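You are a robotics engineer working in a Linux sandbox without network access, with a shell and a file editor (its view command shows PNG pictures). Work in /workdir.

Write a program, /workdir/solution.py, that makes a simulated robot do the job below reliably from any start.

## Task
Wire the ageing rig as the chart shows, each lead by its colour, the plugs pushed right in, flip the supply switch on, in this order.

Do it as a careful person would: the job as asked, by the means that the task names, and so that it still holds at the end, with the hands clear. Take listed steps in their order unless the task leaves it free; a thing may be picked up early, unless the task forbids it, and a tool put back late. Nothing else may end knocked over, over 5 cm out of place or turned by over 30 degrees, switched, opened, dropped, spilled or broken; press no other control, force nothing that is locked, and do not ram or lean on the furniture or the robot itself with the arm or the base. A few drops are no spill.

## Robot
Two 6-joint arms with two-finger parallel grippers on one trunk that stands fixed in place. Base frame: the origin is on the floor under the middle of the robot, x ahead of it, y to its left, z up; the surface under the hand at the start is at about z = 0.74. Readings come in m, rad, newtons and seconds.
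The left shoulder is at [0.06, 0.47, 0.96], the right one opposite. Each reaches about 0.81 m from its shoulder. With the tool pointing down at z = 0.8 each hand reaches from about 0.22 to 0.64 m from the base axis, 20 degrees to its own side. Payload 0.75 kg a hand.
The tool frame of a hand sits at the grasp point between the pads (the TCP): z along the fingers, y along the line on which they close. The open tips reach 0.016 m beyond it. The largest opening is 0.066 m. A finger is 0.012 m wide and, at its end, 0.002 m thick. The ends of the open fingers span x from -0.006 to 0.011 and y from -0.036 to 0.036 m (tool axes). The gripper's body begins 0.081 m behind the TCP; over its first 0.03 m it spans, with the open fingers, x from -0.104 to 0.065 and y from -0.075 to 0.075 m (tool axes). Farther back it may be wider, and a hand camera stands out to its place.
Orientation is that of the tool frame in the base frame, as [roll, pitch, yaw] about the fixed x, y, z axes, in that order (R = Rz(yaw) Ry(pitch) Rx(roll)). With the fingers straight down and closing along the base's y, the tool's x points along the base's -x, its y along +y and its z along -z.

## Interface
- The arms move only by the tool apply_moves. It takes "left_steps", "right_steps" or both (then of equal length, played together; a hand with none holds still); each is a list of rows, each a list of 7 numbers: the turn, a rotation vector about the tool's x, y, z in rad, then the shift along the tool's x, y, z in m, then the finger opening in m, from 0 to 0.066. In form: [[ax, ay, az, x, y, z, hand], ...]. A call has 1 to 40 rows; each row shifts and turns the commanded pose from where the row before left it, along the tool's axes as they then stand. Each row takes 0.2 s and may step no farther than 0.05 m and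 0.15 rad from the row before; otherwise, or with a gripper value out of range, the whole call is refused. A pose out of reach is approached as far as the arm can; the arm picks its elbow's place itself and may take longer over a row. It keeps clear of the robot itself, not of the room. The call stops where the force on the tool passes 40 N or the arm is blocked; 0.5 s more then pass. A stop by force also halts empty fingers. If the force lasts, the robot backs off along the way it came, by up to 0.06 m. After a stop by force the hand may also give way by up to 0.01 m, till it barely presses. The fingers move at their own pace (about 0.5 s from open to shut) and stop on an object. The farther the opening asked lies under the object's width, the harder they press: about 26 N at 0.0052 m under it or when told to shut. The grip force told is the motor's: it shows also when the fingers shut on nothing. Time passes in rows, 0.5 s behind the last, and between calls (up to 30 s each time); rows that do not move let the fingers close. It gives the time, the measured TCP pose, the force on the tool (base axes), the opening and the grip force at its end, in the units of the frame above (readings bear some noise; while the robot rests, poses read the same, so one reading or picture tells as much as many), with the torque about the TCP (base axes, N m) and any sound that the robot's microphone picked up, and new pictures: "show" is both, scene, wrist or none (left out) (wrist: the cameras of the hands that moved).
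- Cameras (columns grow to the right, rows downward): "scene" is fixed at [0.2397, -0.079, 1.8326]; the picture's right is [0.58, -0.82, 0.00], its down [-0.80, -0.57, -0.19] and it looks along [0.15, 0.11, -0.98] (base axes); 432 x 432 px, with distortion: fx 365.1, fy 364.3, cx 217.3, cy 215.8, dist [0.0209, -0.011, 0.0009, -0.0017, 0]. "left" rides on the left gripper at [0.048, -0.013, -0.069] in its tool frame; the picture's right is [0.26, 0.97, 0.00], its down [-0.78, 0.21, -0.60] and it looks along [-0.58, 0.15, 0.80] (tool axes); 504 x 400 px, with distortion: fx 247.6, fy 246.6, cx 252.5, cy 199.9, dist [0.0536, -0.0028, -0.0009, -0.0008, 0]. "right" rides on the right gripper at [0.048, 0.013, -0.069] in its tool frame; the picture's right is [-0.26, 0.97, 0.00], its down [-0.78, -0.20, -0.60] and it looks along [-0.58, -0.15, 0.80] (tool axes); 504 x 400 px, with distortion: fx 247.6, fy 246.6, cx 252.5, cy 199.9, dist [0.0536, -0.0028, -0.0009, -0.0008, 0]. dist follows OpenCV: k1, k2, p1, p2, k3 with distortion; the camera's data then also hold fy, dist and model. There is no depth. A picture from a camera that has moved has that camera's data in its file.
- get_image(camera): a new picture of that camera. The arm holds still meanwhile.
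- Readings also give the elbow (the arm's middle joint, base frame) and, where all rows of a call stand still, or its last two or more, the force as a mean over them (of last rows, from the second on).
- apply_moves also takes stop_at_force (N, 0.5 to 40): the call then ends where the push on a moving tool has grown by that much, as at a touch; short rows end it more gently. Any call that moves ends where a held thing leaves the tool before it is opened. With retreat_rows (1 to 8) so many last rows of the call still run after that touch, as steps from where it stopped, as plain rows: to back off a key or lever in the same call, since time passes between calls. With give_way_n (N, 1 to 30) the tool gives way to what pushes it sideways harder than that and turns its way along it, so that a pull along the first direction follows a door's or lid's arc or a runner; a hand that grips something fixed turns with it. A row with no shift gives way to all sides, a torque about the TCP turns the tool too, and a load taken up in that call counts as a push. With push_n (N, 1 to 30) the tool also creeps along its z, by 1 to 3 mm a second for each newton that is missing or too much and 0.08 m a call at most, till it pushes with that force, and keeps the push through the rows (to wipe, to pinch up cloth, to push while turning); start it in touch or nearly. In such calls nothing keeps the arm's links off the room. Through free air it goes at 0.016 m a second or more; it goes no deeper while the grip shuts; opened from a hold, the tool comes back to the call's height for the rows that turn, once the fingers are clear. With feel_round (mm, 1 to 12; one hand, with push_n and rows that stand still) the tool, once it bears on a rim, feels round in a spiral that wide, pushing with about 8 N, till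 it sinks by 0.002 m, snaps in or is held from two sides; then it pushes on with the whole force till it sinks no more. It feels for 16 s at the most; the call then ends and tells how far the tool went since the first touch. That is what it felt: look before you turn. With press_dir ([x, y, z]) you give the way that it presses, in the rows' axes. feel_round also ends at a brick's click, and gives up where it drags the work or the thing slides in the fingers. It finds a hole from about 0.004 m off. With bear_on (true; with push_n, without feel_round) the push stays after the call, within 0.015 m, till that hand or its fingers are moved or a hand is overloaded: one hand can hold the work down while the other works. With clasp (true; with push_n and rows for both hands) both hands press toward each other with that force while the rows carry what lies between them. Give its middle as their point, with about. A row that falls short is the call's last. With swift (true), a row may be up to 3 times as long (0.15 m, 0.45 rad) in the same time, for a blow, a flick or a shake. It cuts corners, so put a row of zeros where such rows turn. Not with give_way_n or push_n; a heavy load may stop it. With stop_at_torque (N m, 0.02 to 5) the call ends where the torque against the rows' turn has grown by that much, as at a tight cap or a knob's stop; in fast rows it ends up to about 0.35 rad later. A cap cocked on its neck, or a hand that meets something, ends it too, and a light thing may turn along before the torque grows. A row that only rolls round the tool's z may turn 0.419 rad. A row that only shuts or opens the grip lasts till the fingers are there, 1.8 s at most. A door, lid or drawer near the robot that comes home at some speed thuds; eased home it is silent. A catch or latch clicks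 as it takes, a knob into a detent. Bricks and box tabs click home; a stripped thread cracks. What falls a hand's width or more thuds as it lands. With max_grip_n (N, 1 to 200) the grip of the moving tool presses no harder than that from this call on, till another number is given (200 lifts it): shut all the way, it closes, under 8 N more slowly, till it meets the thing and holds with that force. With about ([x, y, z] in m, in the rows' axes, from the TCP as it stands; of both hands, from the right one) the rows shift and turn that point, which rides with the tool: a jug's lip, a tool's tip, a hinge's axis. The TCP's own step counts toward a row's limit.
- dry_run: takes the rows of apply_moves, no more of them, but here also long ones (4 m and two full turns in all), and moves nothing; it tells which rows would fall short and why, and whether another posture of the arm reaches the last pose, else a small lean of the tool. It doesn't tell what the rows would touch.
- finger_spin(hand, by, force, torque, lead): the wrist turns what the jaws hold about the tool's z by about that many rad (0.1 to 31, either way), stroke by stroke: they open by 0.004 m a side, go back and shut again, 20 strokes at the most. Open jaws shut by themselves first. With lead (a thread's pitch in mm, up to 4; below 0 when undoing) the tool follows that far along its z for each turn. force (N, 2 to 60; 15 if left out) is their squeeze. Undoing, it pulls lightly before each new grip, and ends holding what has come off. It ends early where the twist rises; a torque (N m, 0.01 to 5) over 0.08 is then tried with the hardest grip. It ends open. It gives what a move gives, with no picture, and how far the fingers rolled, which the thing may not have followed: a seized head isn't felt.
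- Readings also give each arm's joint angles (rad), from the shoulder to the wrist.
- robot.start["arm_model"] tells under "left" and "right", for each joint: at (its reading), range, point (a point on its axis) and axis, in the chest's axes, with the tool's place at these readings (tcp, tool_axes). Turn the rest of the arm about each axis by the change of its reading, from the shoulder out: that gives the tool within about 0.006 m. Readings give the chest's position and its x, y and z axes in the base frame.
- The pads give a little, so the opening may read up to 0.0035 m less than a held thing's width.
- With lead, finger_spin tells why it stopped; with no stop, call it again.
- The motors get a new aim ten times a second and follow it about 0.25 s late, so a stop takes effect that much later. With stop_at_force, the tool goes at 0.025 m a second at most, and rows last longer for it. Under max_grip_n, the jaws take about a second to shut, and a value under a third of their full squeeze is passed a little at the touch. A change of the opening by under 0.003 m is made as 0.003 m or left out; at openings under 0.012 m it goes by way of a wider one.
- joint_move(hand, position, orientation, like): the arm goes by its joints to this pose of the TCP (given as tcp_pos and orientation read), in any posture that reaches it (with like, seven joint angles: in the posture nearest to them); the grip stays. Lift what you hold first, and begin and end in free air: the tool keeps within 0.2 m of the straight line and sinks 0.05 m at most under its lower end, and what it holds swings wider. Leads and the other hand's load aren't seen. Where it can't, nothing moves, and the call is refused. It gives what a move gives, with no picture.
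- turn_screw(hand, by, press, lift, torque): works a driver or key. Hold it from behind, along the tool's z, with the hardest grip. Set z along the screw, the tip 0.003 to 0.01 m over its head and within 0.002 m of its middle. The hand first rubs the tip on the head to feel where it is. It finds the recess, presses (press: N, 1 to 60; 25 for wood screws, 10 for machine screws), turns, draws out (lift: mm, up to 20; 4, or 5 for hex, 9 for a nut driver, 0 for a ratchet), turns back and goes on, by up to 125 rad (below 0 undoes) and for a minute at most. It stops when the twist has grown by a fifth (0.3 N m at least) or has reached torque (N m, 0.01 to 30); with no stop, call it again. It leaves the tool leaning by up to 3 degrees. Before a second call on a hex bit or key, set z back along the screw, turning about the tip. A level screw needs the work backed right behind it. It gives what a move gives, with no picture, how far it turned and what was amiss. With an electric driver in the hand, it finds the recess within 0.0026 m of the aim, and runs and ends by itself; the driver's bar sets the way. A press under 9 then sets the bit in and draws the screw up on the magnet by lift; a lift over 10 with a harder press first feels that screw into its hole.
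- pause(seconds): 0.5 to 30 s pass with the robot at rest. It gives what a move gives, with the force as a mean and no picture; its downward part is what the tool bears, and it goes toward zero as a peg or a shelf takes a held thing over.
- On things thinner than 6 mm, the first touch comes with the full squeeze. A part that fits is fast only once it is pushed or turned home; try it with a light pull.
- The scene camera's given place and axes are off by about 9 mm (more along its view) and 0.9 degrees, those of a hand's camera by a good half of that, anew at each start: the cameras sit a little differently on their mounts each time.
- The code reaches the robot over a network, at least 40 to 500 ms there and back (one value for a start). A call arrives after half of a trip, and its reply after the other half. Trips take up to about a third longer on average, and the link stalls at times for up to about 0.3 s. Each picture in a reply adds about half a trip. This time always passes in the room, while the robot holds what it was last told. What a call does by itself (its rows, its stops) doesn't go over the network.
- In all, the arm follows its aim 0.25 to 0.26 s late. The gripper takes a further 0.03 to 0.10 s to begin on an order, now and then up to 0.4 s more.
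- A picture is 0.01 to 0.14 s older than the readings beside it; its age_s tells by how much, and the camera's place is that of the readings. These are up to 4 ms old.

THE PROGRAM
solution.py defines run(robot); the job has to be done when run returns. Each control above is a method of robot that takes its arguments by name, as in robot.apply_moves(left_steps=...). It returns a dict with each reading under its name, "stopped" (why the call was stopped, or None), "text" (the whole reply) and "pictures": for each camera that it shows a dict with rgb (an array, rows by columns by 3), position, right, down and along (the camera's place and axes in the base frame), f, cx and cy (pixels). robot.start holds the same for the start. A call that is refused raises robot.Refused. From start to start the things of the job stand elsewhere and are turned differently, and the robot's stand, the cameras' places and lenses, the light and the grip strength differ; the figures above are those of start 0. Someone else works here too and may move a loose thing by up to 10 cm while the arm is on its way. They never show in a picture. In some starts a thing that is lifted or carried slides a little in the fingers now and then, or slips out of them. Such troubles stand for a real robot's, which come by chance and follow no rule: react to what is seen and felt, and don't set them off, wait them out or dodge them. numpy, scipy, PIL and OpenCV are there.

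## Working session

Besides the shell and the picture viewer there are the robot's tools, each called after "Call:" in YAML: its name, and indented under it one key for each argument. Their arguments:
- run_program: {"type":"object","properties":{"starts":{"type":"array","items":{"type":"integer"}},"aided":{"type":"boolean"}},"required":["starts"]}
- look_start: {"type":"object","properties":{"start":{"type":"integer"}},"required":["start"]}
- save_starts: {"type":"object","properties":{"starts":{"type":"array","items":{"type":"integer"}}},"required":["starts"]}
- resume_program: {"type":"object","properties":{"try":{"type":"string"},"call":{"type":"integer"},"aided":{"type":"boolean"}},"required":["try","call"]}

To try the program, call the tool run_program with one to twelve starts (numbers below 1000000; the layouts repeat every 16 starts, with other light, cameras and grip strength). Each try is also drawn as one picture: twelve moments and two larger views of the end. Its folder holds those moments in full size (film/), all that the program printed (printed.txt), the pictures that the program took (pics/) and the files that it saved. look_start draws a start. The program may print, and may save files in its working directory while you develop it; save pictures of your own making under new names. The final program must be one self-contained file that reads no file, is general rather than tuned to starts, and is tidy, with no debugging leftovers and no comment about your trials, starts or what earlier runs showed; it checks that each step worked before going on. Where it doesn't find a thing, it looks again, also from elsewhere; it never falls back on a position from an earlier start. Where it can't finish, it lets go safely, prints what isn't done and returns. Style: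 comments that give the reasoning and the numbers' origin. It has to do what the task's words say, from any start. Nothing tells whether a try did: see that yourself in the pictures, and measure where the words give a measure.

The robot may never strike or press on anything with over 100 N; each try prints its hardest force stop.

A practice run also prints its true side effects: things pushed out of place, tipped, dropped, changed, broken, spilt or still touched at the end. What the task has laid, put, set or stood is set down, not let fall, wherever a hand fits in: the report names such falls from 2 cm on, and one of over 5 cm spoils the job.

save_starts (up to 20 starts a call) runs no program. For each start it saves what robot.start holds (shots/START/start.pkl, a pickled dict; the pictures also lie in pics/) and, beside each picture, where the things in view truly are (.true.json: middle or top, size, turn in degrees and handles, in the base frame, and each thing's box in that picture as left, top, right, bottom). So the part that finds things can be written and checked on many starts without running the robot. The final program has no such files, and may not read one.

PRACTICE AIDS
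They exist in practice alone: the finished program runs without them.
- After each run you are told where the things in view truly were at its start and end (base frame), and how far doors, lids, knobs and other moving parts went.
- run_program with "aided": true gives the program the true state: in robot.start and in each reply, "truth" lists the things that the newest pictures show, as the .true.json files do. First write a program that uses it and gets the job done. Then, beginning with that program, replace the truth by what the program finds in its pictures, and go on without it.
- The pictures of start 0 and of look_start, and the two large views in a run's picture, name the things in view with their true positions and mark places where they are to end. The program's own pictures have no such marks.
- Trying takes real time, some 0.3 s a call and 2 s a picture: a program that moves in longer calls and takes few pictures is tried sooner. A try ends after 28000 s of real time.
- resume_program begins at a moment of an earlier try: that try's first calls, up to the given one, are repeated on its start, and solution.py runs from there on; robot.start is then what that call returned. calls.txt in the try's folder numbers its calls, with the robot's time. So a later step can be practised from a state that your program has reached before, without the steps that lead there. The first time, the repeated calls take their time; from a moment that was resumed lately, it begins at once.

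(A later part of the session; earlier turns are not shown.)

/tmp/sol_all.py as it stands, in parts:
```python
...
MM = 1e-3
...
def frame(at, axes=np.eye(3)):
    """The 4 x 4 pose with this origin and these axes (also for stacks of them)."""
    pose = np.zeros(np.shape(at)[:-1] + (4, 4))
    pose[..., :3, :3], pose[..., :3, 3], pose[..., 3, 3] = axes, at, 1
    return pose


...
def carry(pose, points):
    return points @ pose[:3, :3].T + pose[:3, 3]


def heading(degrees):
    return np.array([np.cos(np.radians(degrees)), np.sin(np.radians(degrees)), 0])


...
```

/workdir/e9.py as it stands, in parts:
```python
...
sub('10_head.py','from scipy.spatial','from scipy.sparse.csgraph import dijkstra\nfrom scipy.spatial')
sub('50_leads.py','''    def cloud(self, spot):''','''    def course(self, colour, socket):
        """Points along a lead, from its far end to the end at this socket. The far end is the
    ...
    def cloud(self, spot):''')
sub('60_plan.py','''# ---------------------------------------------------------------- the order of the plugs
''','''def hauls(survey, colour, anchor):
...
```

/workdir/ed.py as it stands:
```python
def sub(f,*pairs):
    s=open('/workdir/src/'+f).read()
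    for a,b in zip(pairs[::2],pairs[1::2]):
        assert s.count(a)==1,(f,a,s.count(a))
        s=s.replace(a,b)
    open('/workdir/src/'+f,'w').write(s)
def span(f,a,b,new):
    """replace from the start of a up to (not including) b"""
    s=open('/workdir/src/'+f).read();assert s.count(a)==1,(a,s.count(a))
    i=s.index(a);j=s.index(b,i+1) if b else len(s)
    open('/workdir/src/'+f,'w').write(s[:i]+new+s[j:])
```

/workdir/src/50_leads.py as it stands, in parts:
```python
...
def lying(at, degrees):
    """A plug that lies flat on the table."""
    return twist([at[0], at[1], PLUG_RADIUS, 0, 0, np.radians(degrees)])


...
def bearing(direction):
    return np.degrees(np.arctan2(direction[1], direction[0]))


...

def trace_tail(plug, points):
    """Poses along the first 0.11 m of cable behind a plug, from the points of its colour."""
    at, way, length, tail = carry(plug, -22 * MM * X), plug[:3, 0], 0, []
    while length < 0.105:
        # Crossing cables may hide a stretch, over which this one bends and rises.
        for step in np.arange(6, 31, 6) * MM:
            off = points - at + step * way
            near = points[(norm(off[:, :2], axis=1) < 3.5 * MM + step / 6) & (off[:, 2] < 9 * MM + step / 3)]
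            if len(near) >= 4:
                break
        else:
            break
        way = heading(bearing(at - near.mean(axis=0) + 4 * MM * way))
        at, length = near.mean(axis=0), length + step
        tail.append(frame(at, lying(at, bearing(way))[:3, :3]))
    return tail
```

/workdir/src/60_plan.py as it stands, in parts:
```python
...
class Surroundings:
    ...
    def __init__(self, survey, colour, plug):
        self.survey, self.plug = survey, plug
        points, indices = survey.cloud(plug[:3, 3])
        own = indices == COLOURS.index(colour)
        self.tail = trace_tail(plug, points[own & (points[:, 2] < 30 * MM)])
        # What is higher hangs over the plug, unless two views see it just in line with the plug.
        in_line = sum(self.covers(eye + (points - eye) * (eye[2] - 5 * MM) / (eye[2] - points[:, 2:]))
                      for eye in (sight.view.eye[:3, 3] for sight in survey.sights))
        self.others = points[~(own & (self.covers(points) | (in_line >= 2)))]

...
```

View /workdir/v/a.png

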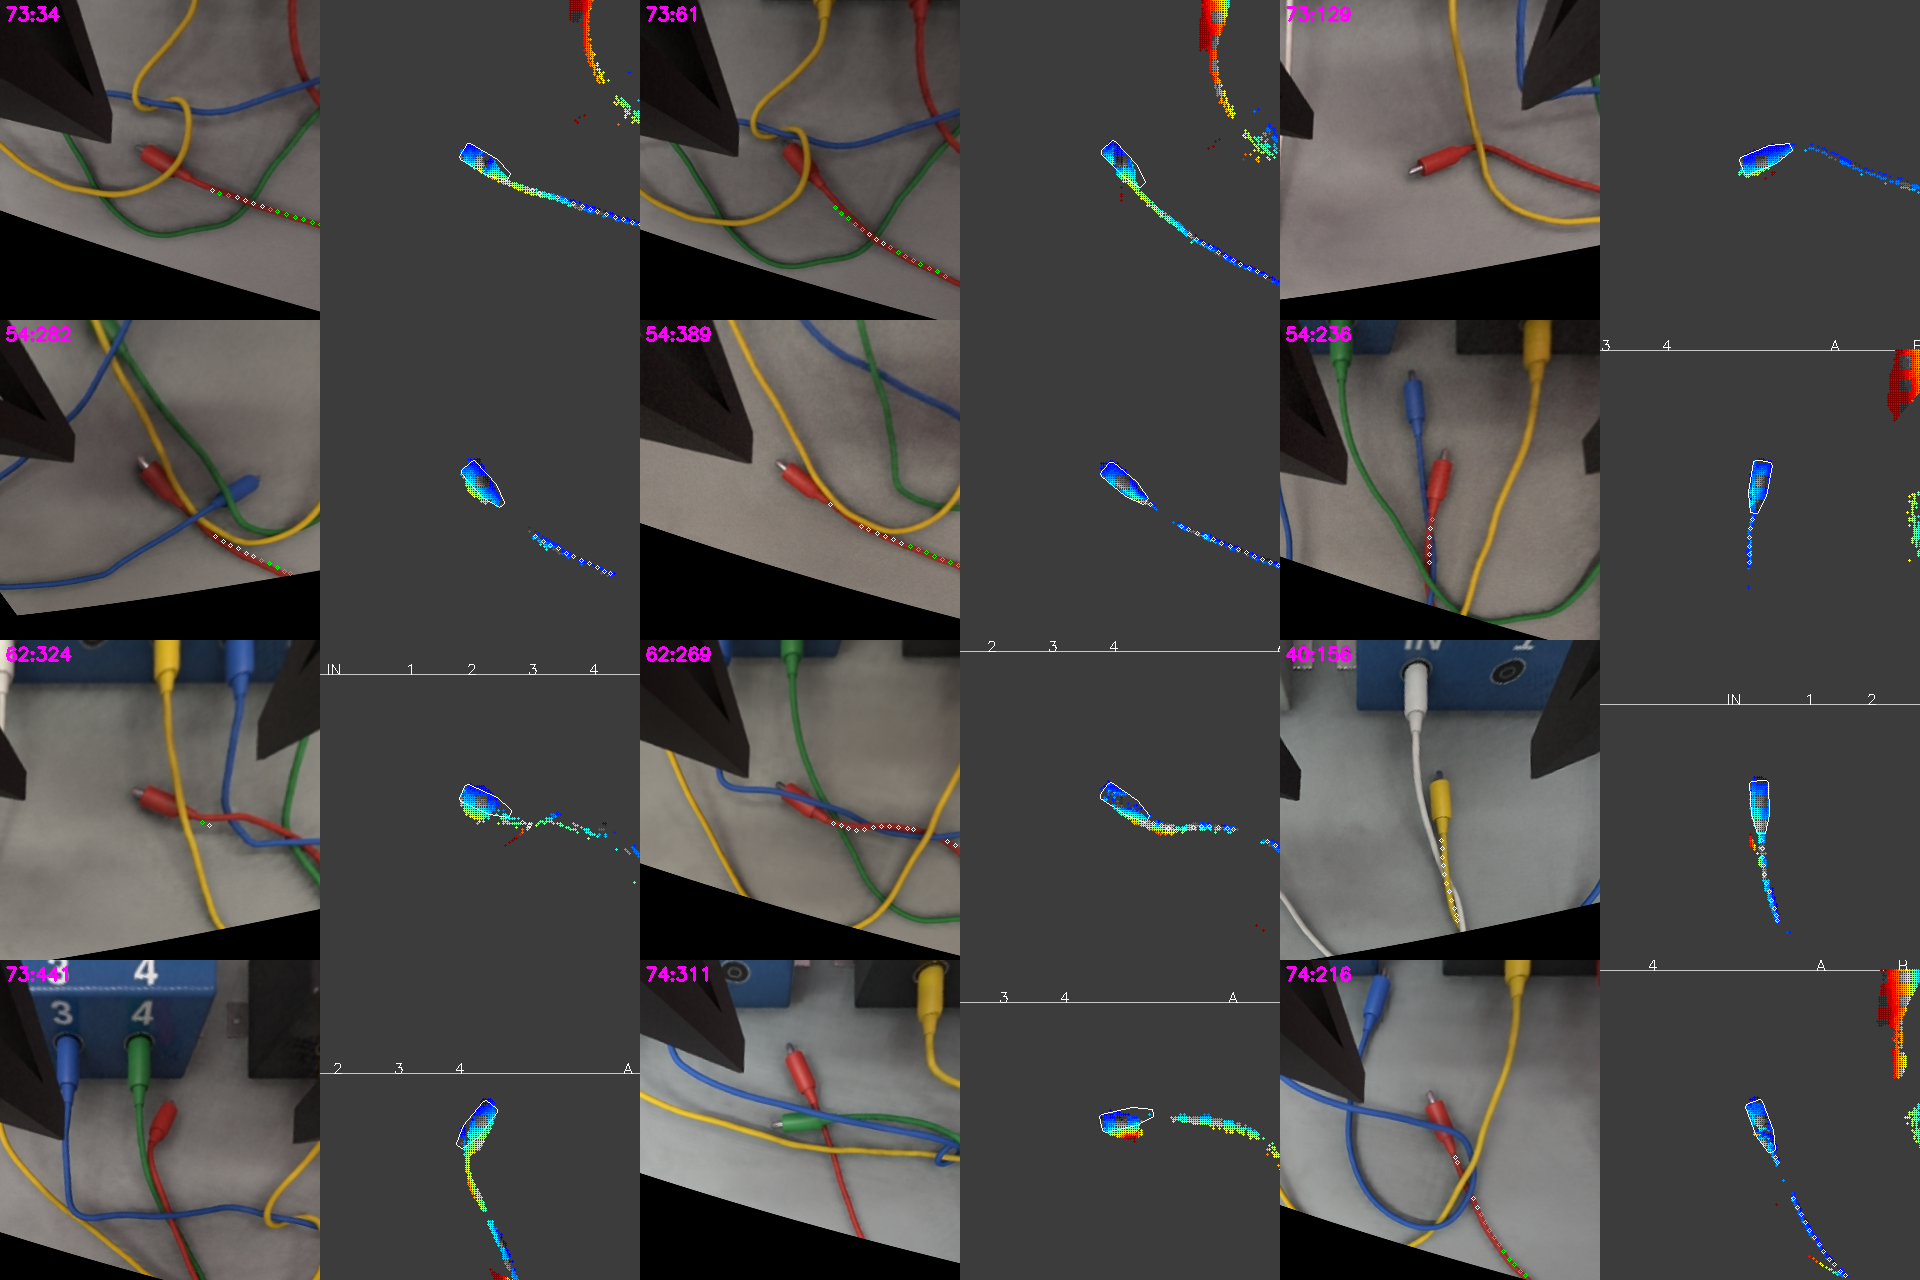

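```bash
cd /workdir && python3 - <<'E'
from ed import *
span('50_leads.py','def trace_tail',None,'''def trace_tail(plug, points):
    """Poses along the first 0.11 m of cable behind a plug, from the points of its colour."""
    at, way, length, tail = carry(plug, -22 * MM * X), plug[:3, 0], 0, []
    while length < 0.11:
        # Crossing cables may hide up to 30 mm, over which this one bends by 50 degrees and rises.
        reach, behind = norm((at - points)[:, :2], axis=1), (at - points) @ way
        follows = (abs(reach - 18 * MM) < 13.5 * MM) & (behind > 0.64 * reach) & (points[:, 2] < at[2] + 16 * MM + reach)
        if follows.sum() < 7:
            break
        then = np.median(points[follows][(2 * reach - behind)[follows].argsort()[:7]], axis=0)
        way = heading(bearing(at - then + 6 * MM * way))
        at, length = then, length + norm((then - at)[:2])
        tail.append(frame(at, lying(at, bearing(way))[:3, :3]))
    return tail


''')
sub('60_plan.py','points[own & (points[:, 2] < 30 * MM)]','points[own & (points[:, 2] < 40 * MM)]')
E
time python3 e11.py
```

```text
real	0m22.746s
user	0m22.765s
sys	0m0.216s
```

View /workdir/v/a.png

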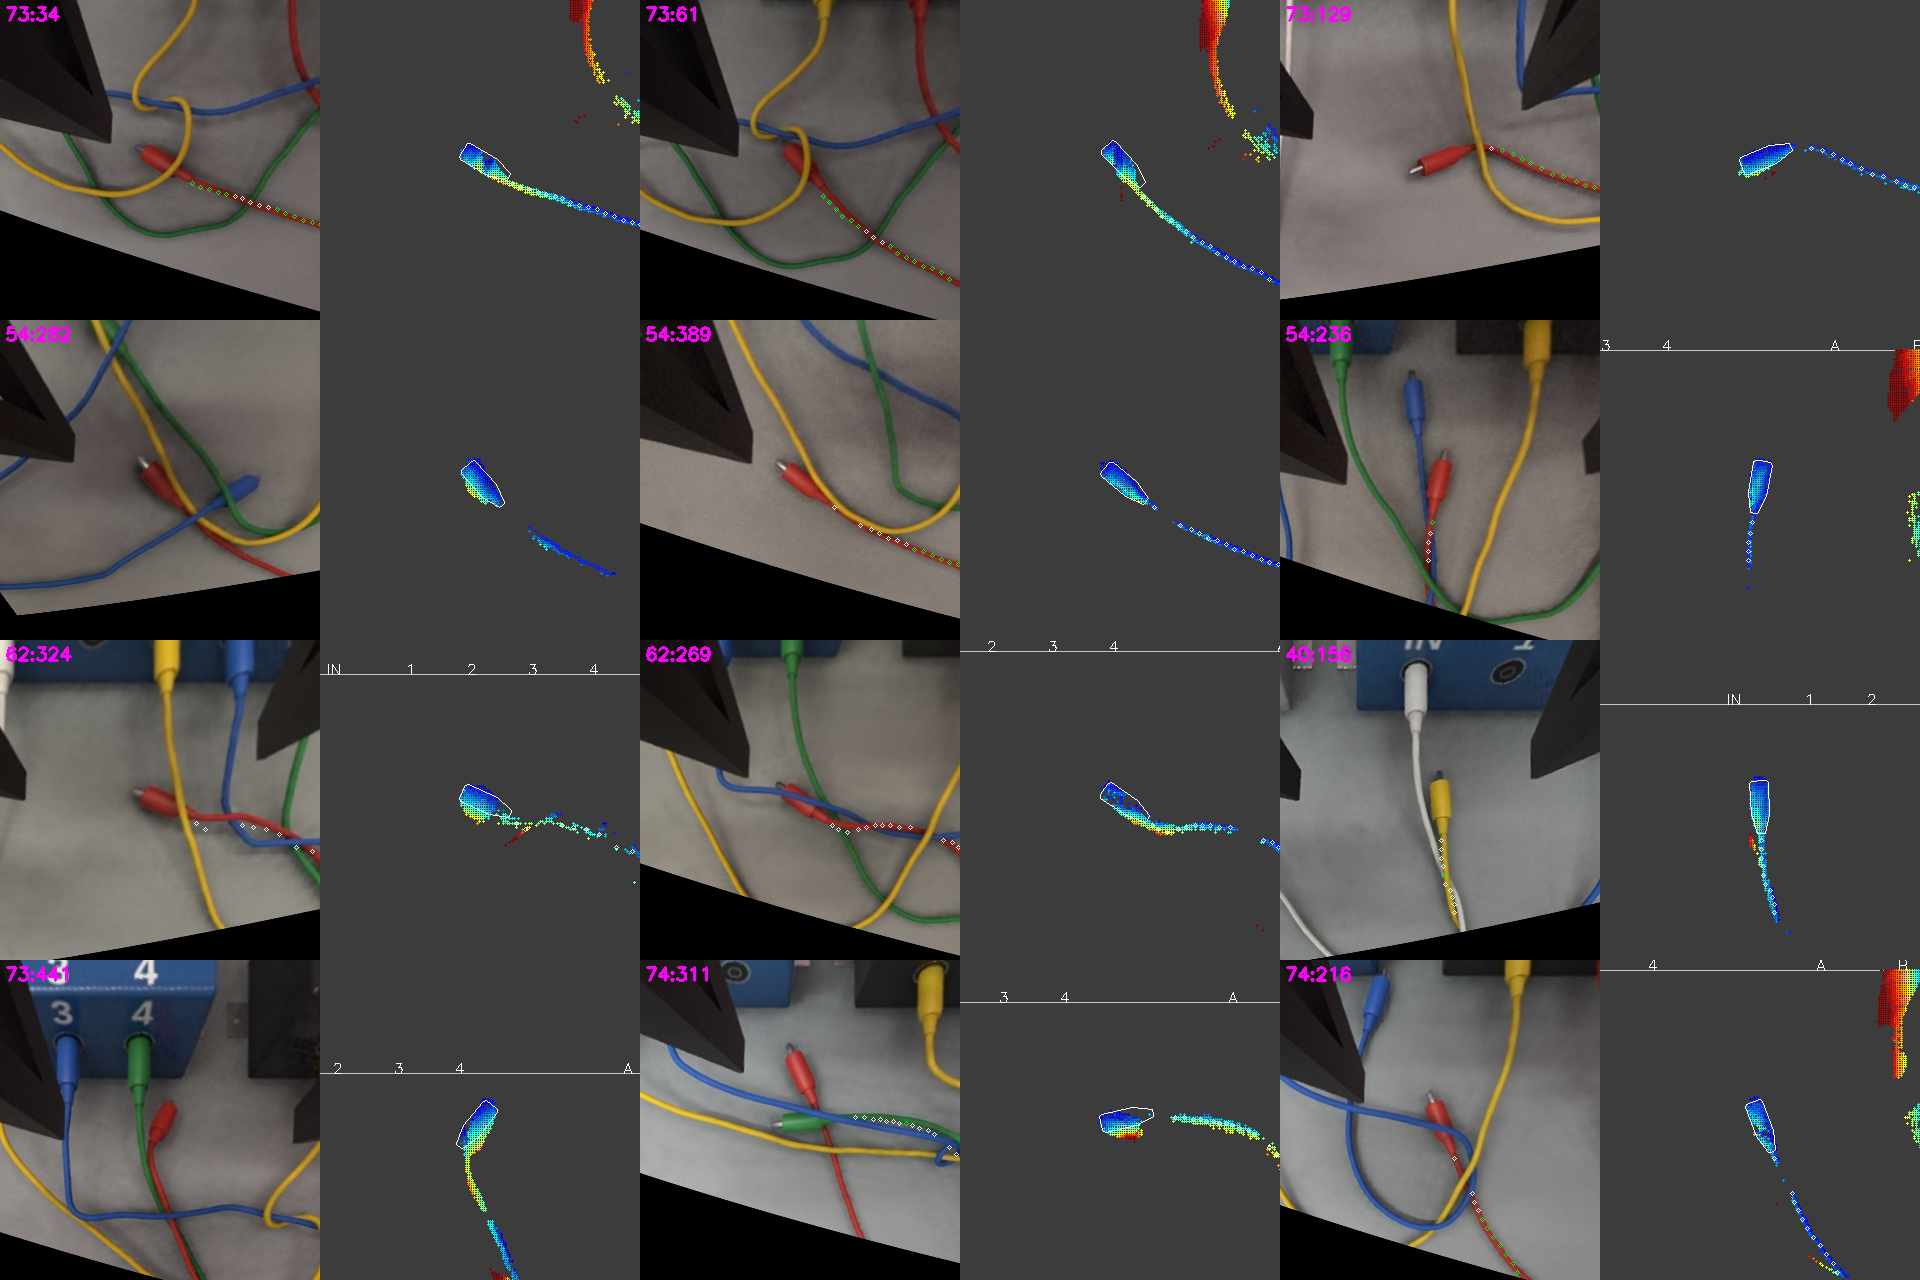

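```bash
cd /workdir && python3 - <<'E'
from ed import *
sub('50_leads.py','hide up to 30 mm, over which this one bends by 50 degrees','hide up to 35 mm, over which this one bends by 55 degrees',
'(abs(reach - 18 * MM) < 13.5 * MM) & (behind > 0.64 * reach)','(abs(reach - 21 * MM) < 16.5 * MM) & (behind > 0.57 * reach)')
E
cat dev.py | head -70; grep -h -A3 " aside " runs/012_start5[2-5]/out.txt | head -30; ls runs | tr '\n' ' '
```

```text
# ======== development wrapper: logging only
import pickle, builtins, traceback, time, sys
LOG = []
_out = open('out.txt', 'w')
np.set_printoptions(precision=4, suppress=True, linewidth=200)
def dbg(*a): builtins.print(len(LOG) - 1, *a, file=_out, flush=True)
class Spy:
    def __init__(s, robot):
        s.r, s.start, s.Refused = robot, robot.start, robot.Refused
        s.keep(robot.start, 'start', None)
    def keep(s, r, tag, side):
        e = {k: v for k, v in r.items() if k != 'pictures'}
        e['pictures'] = {k: dict(v, rgb=cv2.imencode('.png', v['rgb'])[1]) for k, v in r.get('pictures', {}).items()}
        e['tag'], e['side'] = tag, side
        e['cal'] = {a.side: (a.origin, a.unknowns, a.lag) for a in ARMS}
        LOG.append(e)
    def apply_moves(s, **kw):
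        r = s.r.apply_moves(**kw)
        f = sys._getframe(1); names = []
        while f and f.f_code.co_name != 'run':
            if f.f_code.co_name not in ('send', 'move', 'look'): names.append(f.f_code.co_name)
            f = f.f_back
        s.keep(r, '<'.join(names[:2]), 'left' if 'left_steps' in kw else 'right')
        LOG[-1]['kw'] = kw
        extra = [l for l in r['text'].splitlines() if not l.startswith(('left', 'right', 'chest', 'clock', 'picture'))]
        if r['stopped'] or any('heard' in l or 'reach' in l for l in extra): dbg('  !!', r['clock'], r['stopped'], [l[:150] for l in extra])
        return r
    def __getattr__(s, n): return getattr(s.r, n)
ARMS = []
_init = Arm.__init__
def _init2(self, *a): _init(self, *a); ARMS.append(self)
Arm.__init__ = _init2
_run = run
def run(robot):
    try: _run(Spy(robot))
    except Exception:
        dbg(traceback.format_exc()); builtins.print(traceback.format_exc()[-600:])
    finally: pickle.dump(LOG, open('log.pkl', 'wb'))
def note(*a): dbg('t%.0f' % LOG[-1]['clock'], *[np.round(x, 3 if np.max(np.abs(x), initial=0) < .6 else 1) if isinstance(x, np.ndarray) else round(float(x), 4) if isinstance(x, (float, np.floating)) else x for x in a])
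def keep(name, o): LOG[-1][name] = {k: v for k, v in vars(o).items() if k != 'survey'}
def print(*a): dbg('PRINT', *a); builtins.print(*a)
_choose = Job.choose
def _choose2(self):
    if LOG[-1]['clock'] > 1150: raise Stuck('dev time cap')
    return _choose(self)
Job.choose = _choose2
131 t230 aside (0.0007, 0.006) 0.024 [-0.069  0.043  0.     0.     0.     0.175] [-0.13  -0.32   0.007] -15.0
132 t235 take 0.6098 [0.1 0.2 0.  0.  0.  7.4]
135 t238 down [-0.4 -0.4  0.4  2.5  1.6 -3.1] [-5.4 -6.2  5.7]
145 t254 connect B right [-0.129 -0.321  0.007] -15.9272 1 0.024 10
--
193 t329 aside (0.0095, 0.0135) 0.024 [0. 0. 0. 0. 0. 0.] [-0.13  -0.095  0.007] 0.0
194 t334 take 0.5073 [ 0.1  0.3  0.   0.   0.  -1.5]
198 t338 down [-0.  -0.1  0.   2.6  5.2 -0.9] [-6.  10.5  2.9]
209 t356 connect A right [-0.129 -0.096  0.007] 1.8765 1 0.024 11
--
266 t452 aside (0.0007, 0.006) 0.024 [-0.033  0.006  0.     0.     0.     0.005] [-0.145 -0.185  0.007] 0.0
267 t457 take 0.5877 [  0.4   0.    0.    0.    0.  -11. ]
271 t461 down [ 1.3  1.2  0.7  5.1 -4.7  0.9] [1.6 3.8 4.8]
276   !! 466.6 None ['heard: pop']
--
350 t605 aside (0.0007, 0.006) 0.024 [-0.019 -0.029  0.     0.     0.    -0.057] [-0.07  -0.2    0.007] 60.0
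351 t610 take 0.5864 [0.4 0.6 0.  0.  0.  4.8]
354 t613 down [ 0.2  0.4  0.5  2.6 -4.7  2.9] [-9.8 -7.7  6.4]
364 t629 connect 4 right [-0.046 -0.211  0.007] 32.4415 1 0.024 16
--
397 t688 aside (0.0095, 0.0135) 0.017 [0. 0. 0. 0. 0. 0.] [-0.19  -0.125  0.007] 60.0
398 t692 take 0.4502 [ 0.1  0.7  0.   0.   0.  -7.4]
402 t697 down [ 0.7  0.5  1.3  3.2 -0.9  0. ] [-3.3 -5.4  6. ]
413 t716 connect 1 left [-0.19  -0.124  0.007] 61.4264 1 0.024 18
--
83 t190 aside (0.0095, 0.0135) 0.024 [0. 0. 0. 0. 0. 0.] [-0.115 -0.08   0.007] -30.0
84 t220 take 0.5099 [-0.2 -0.4  0.   0.   0.  -4.7]
87 t225 down [ 0.3  0.2 -0.4 -0.6 -3.2  2. ] [-4.6  5.9  5.3]
98 t249 connect A right [-0.114 -0.08   0.007] -38.2399 1 0.024 12
--
002_start19 003_start1 003_start19 004_start19 005_start1 005_start19 005_start2 005_start4 006_start1 006_start11 006_start13 006_start4 006_start6 006_start9 007_start1 007_start4 007_start9 008_start1 008_start2 008_start3 008_start5 008_start6 008_start8 009_start1 009_start12 009_start14 009_start2 009_start4 009_start5 009_start7 009_start8 010_start16 010_start19 010_start20 010_start22 010_start23 010_start24 010_start25 010_start26 010_start27 010_start29 010_start30 010_start31 011_start33 011_start34 011_start35 011_start36 011_start37 011_start39 011_start40 011_start41 011_start42 011_start44 011_start45 011_start47 012_start39 012_start41 012_start48 012_start50 012_start54 012_start55 012_start56 012_start57 012_start58 012_start59 012_start61 012_start62 013_start64 013_start65 013_start66 013_start67 013_start68 013_start69 013_start70 013_start71 013_start72 013_start73 013_start74 013_start75 015_start74 016_start73 
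```

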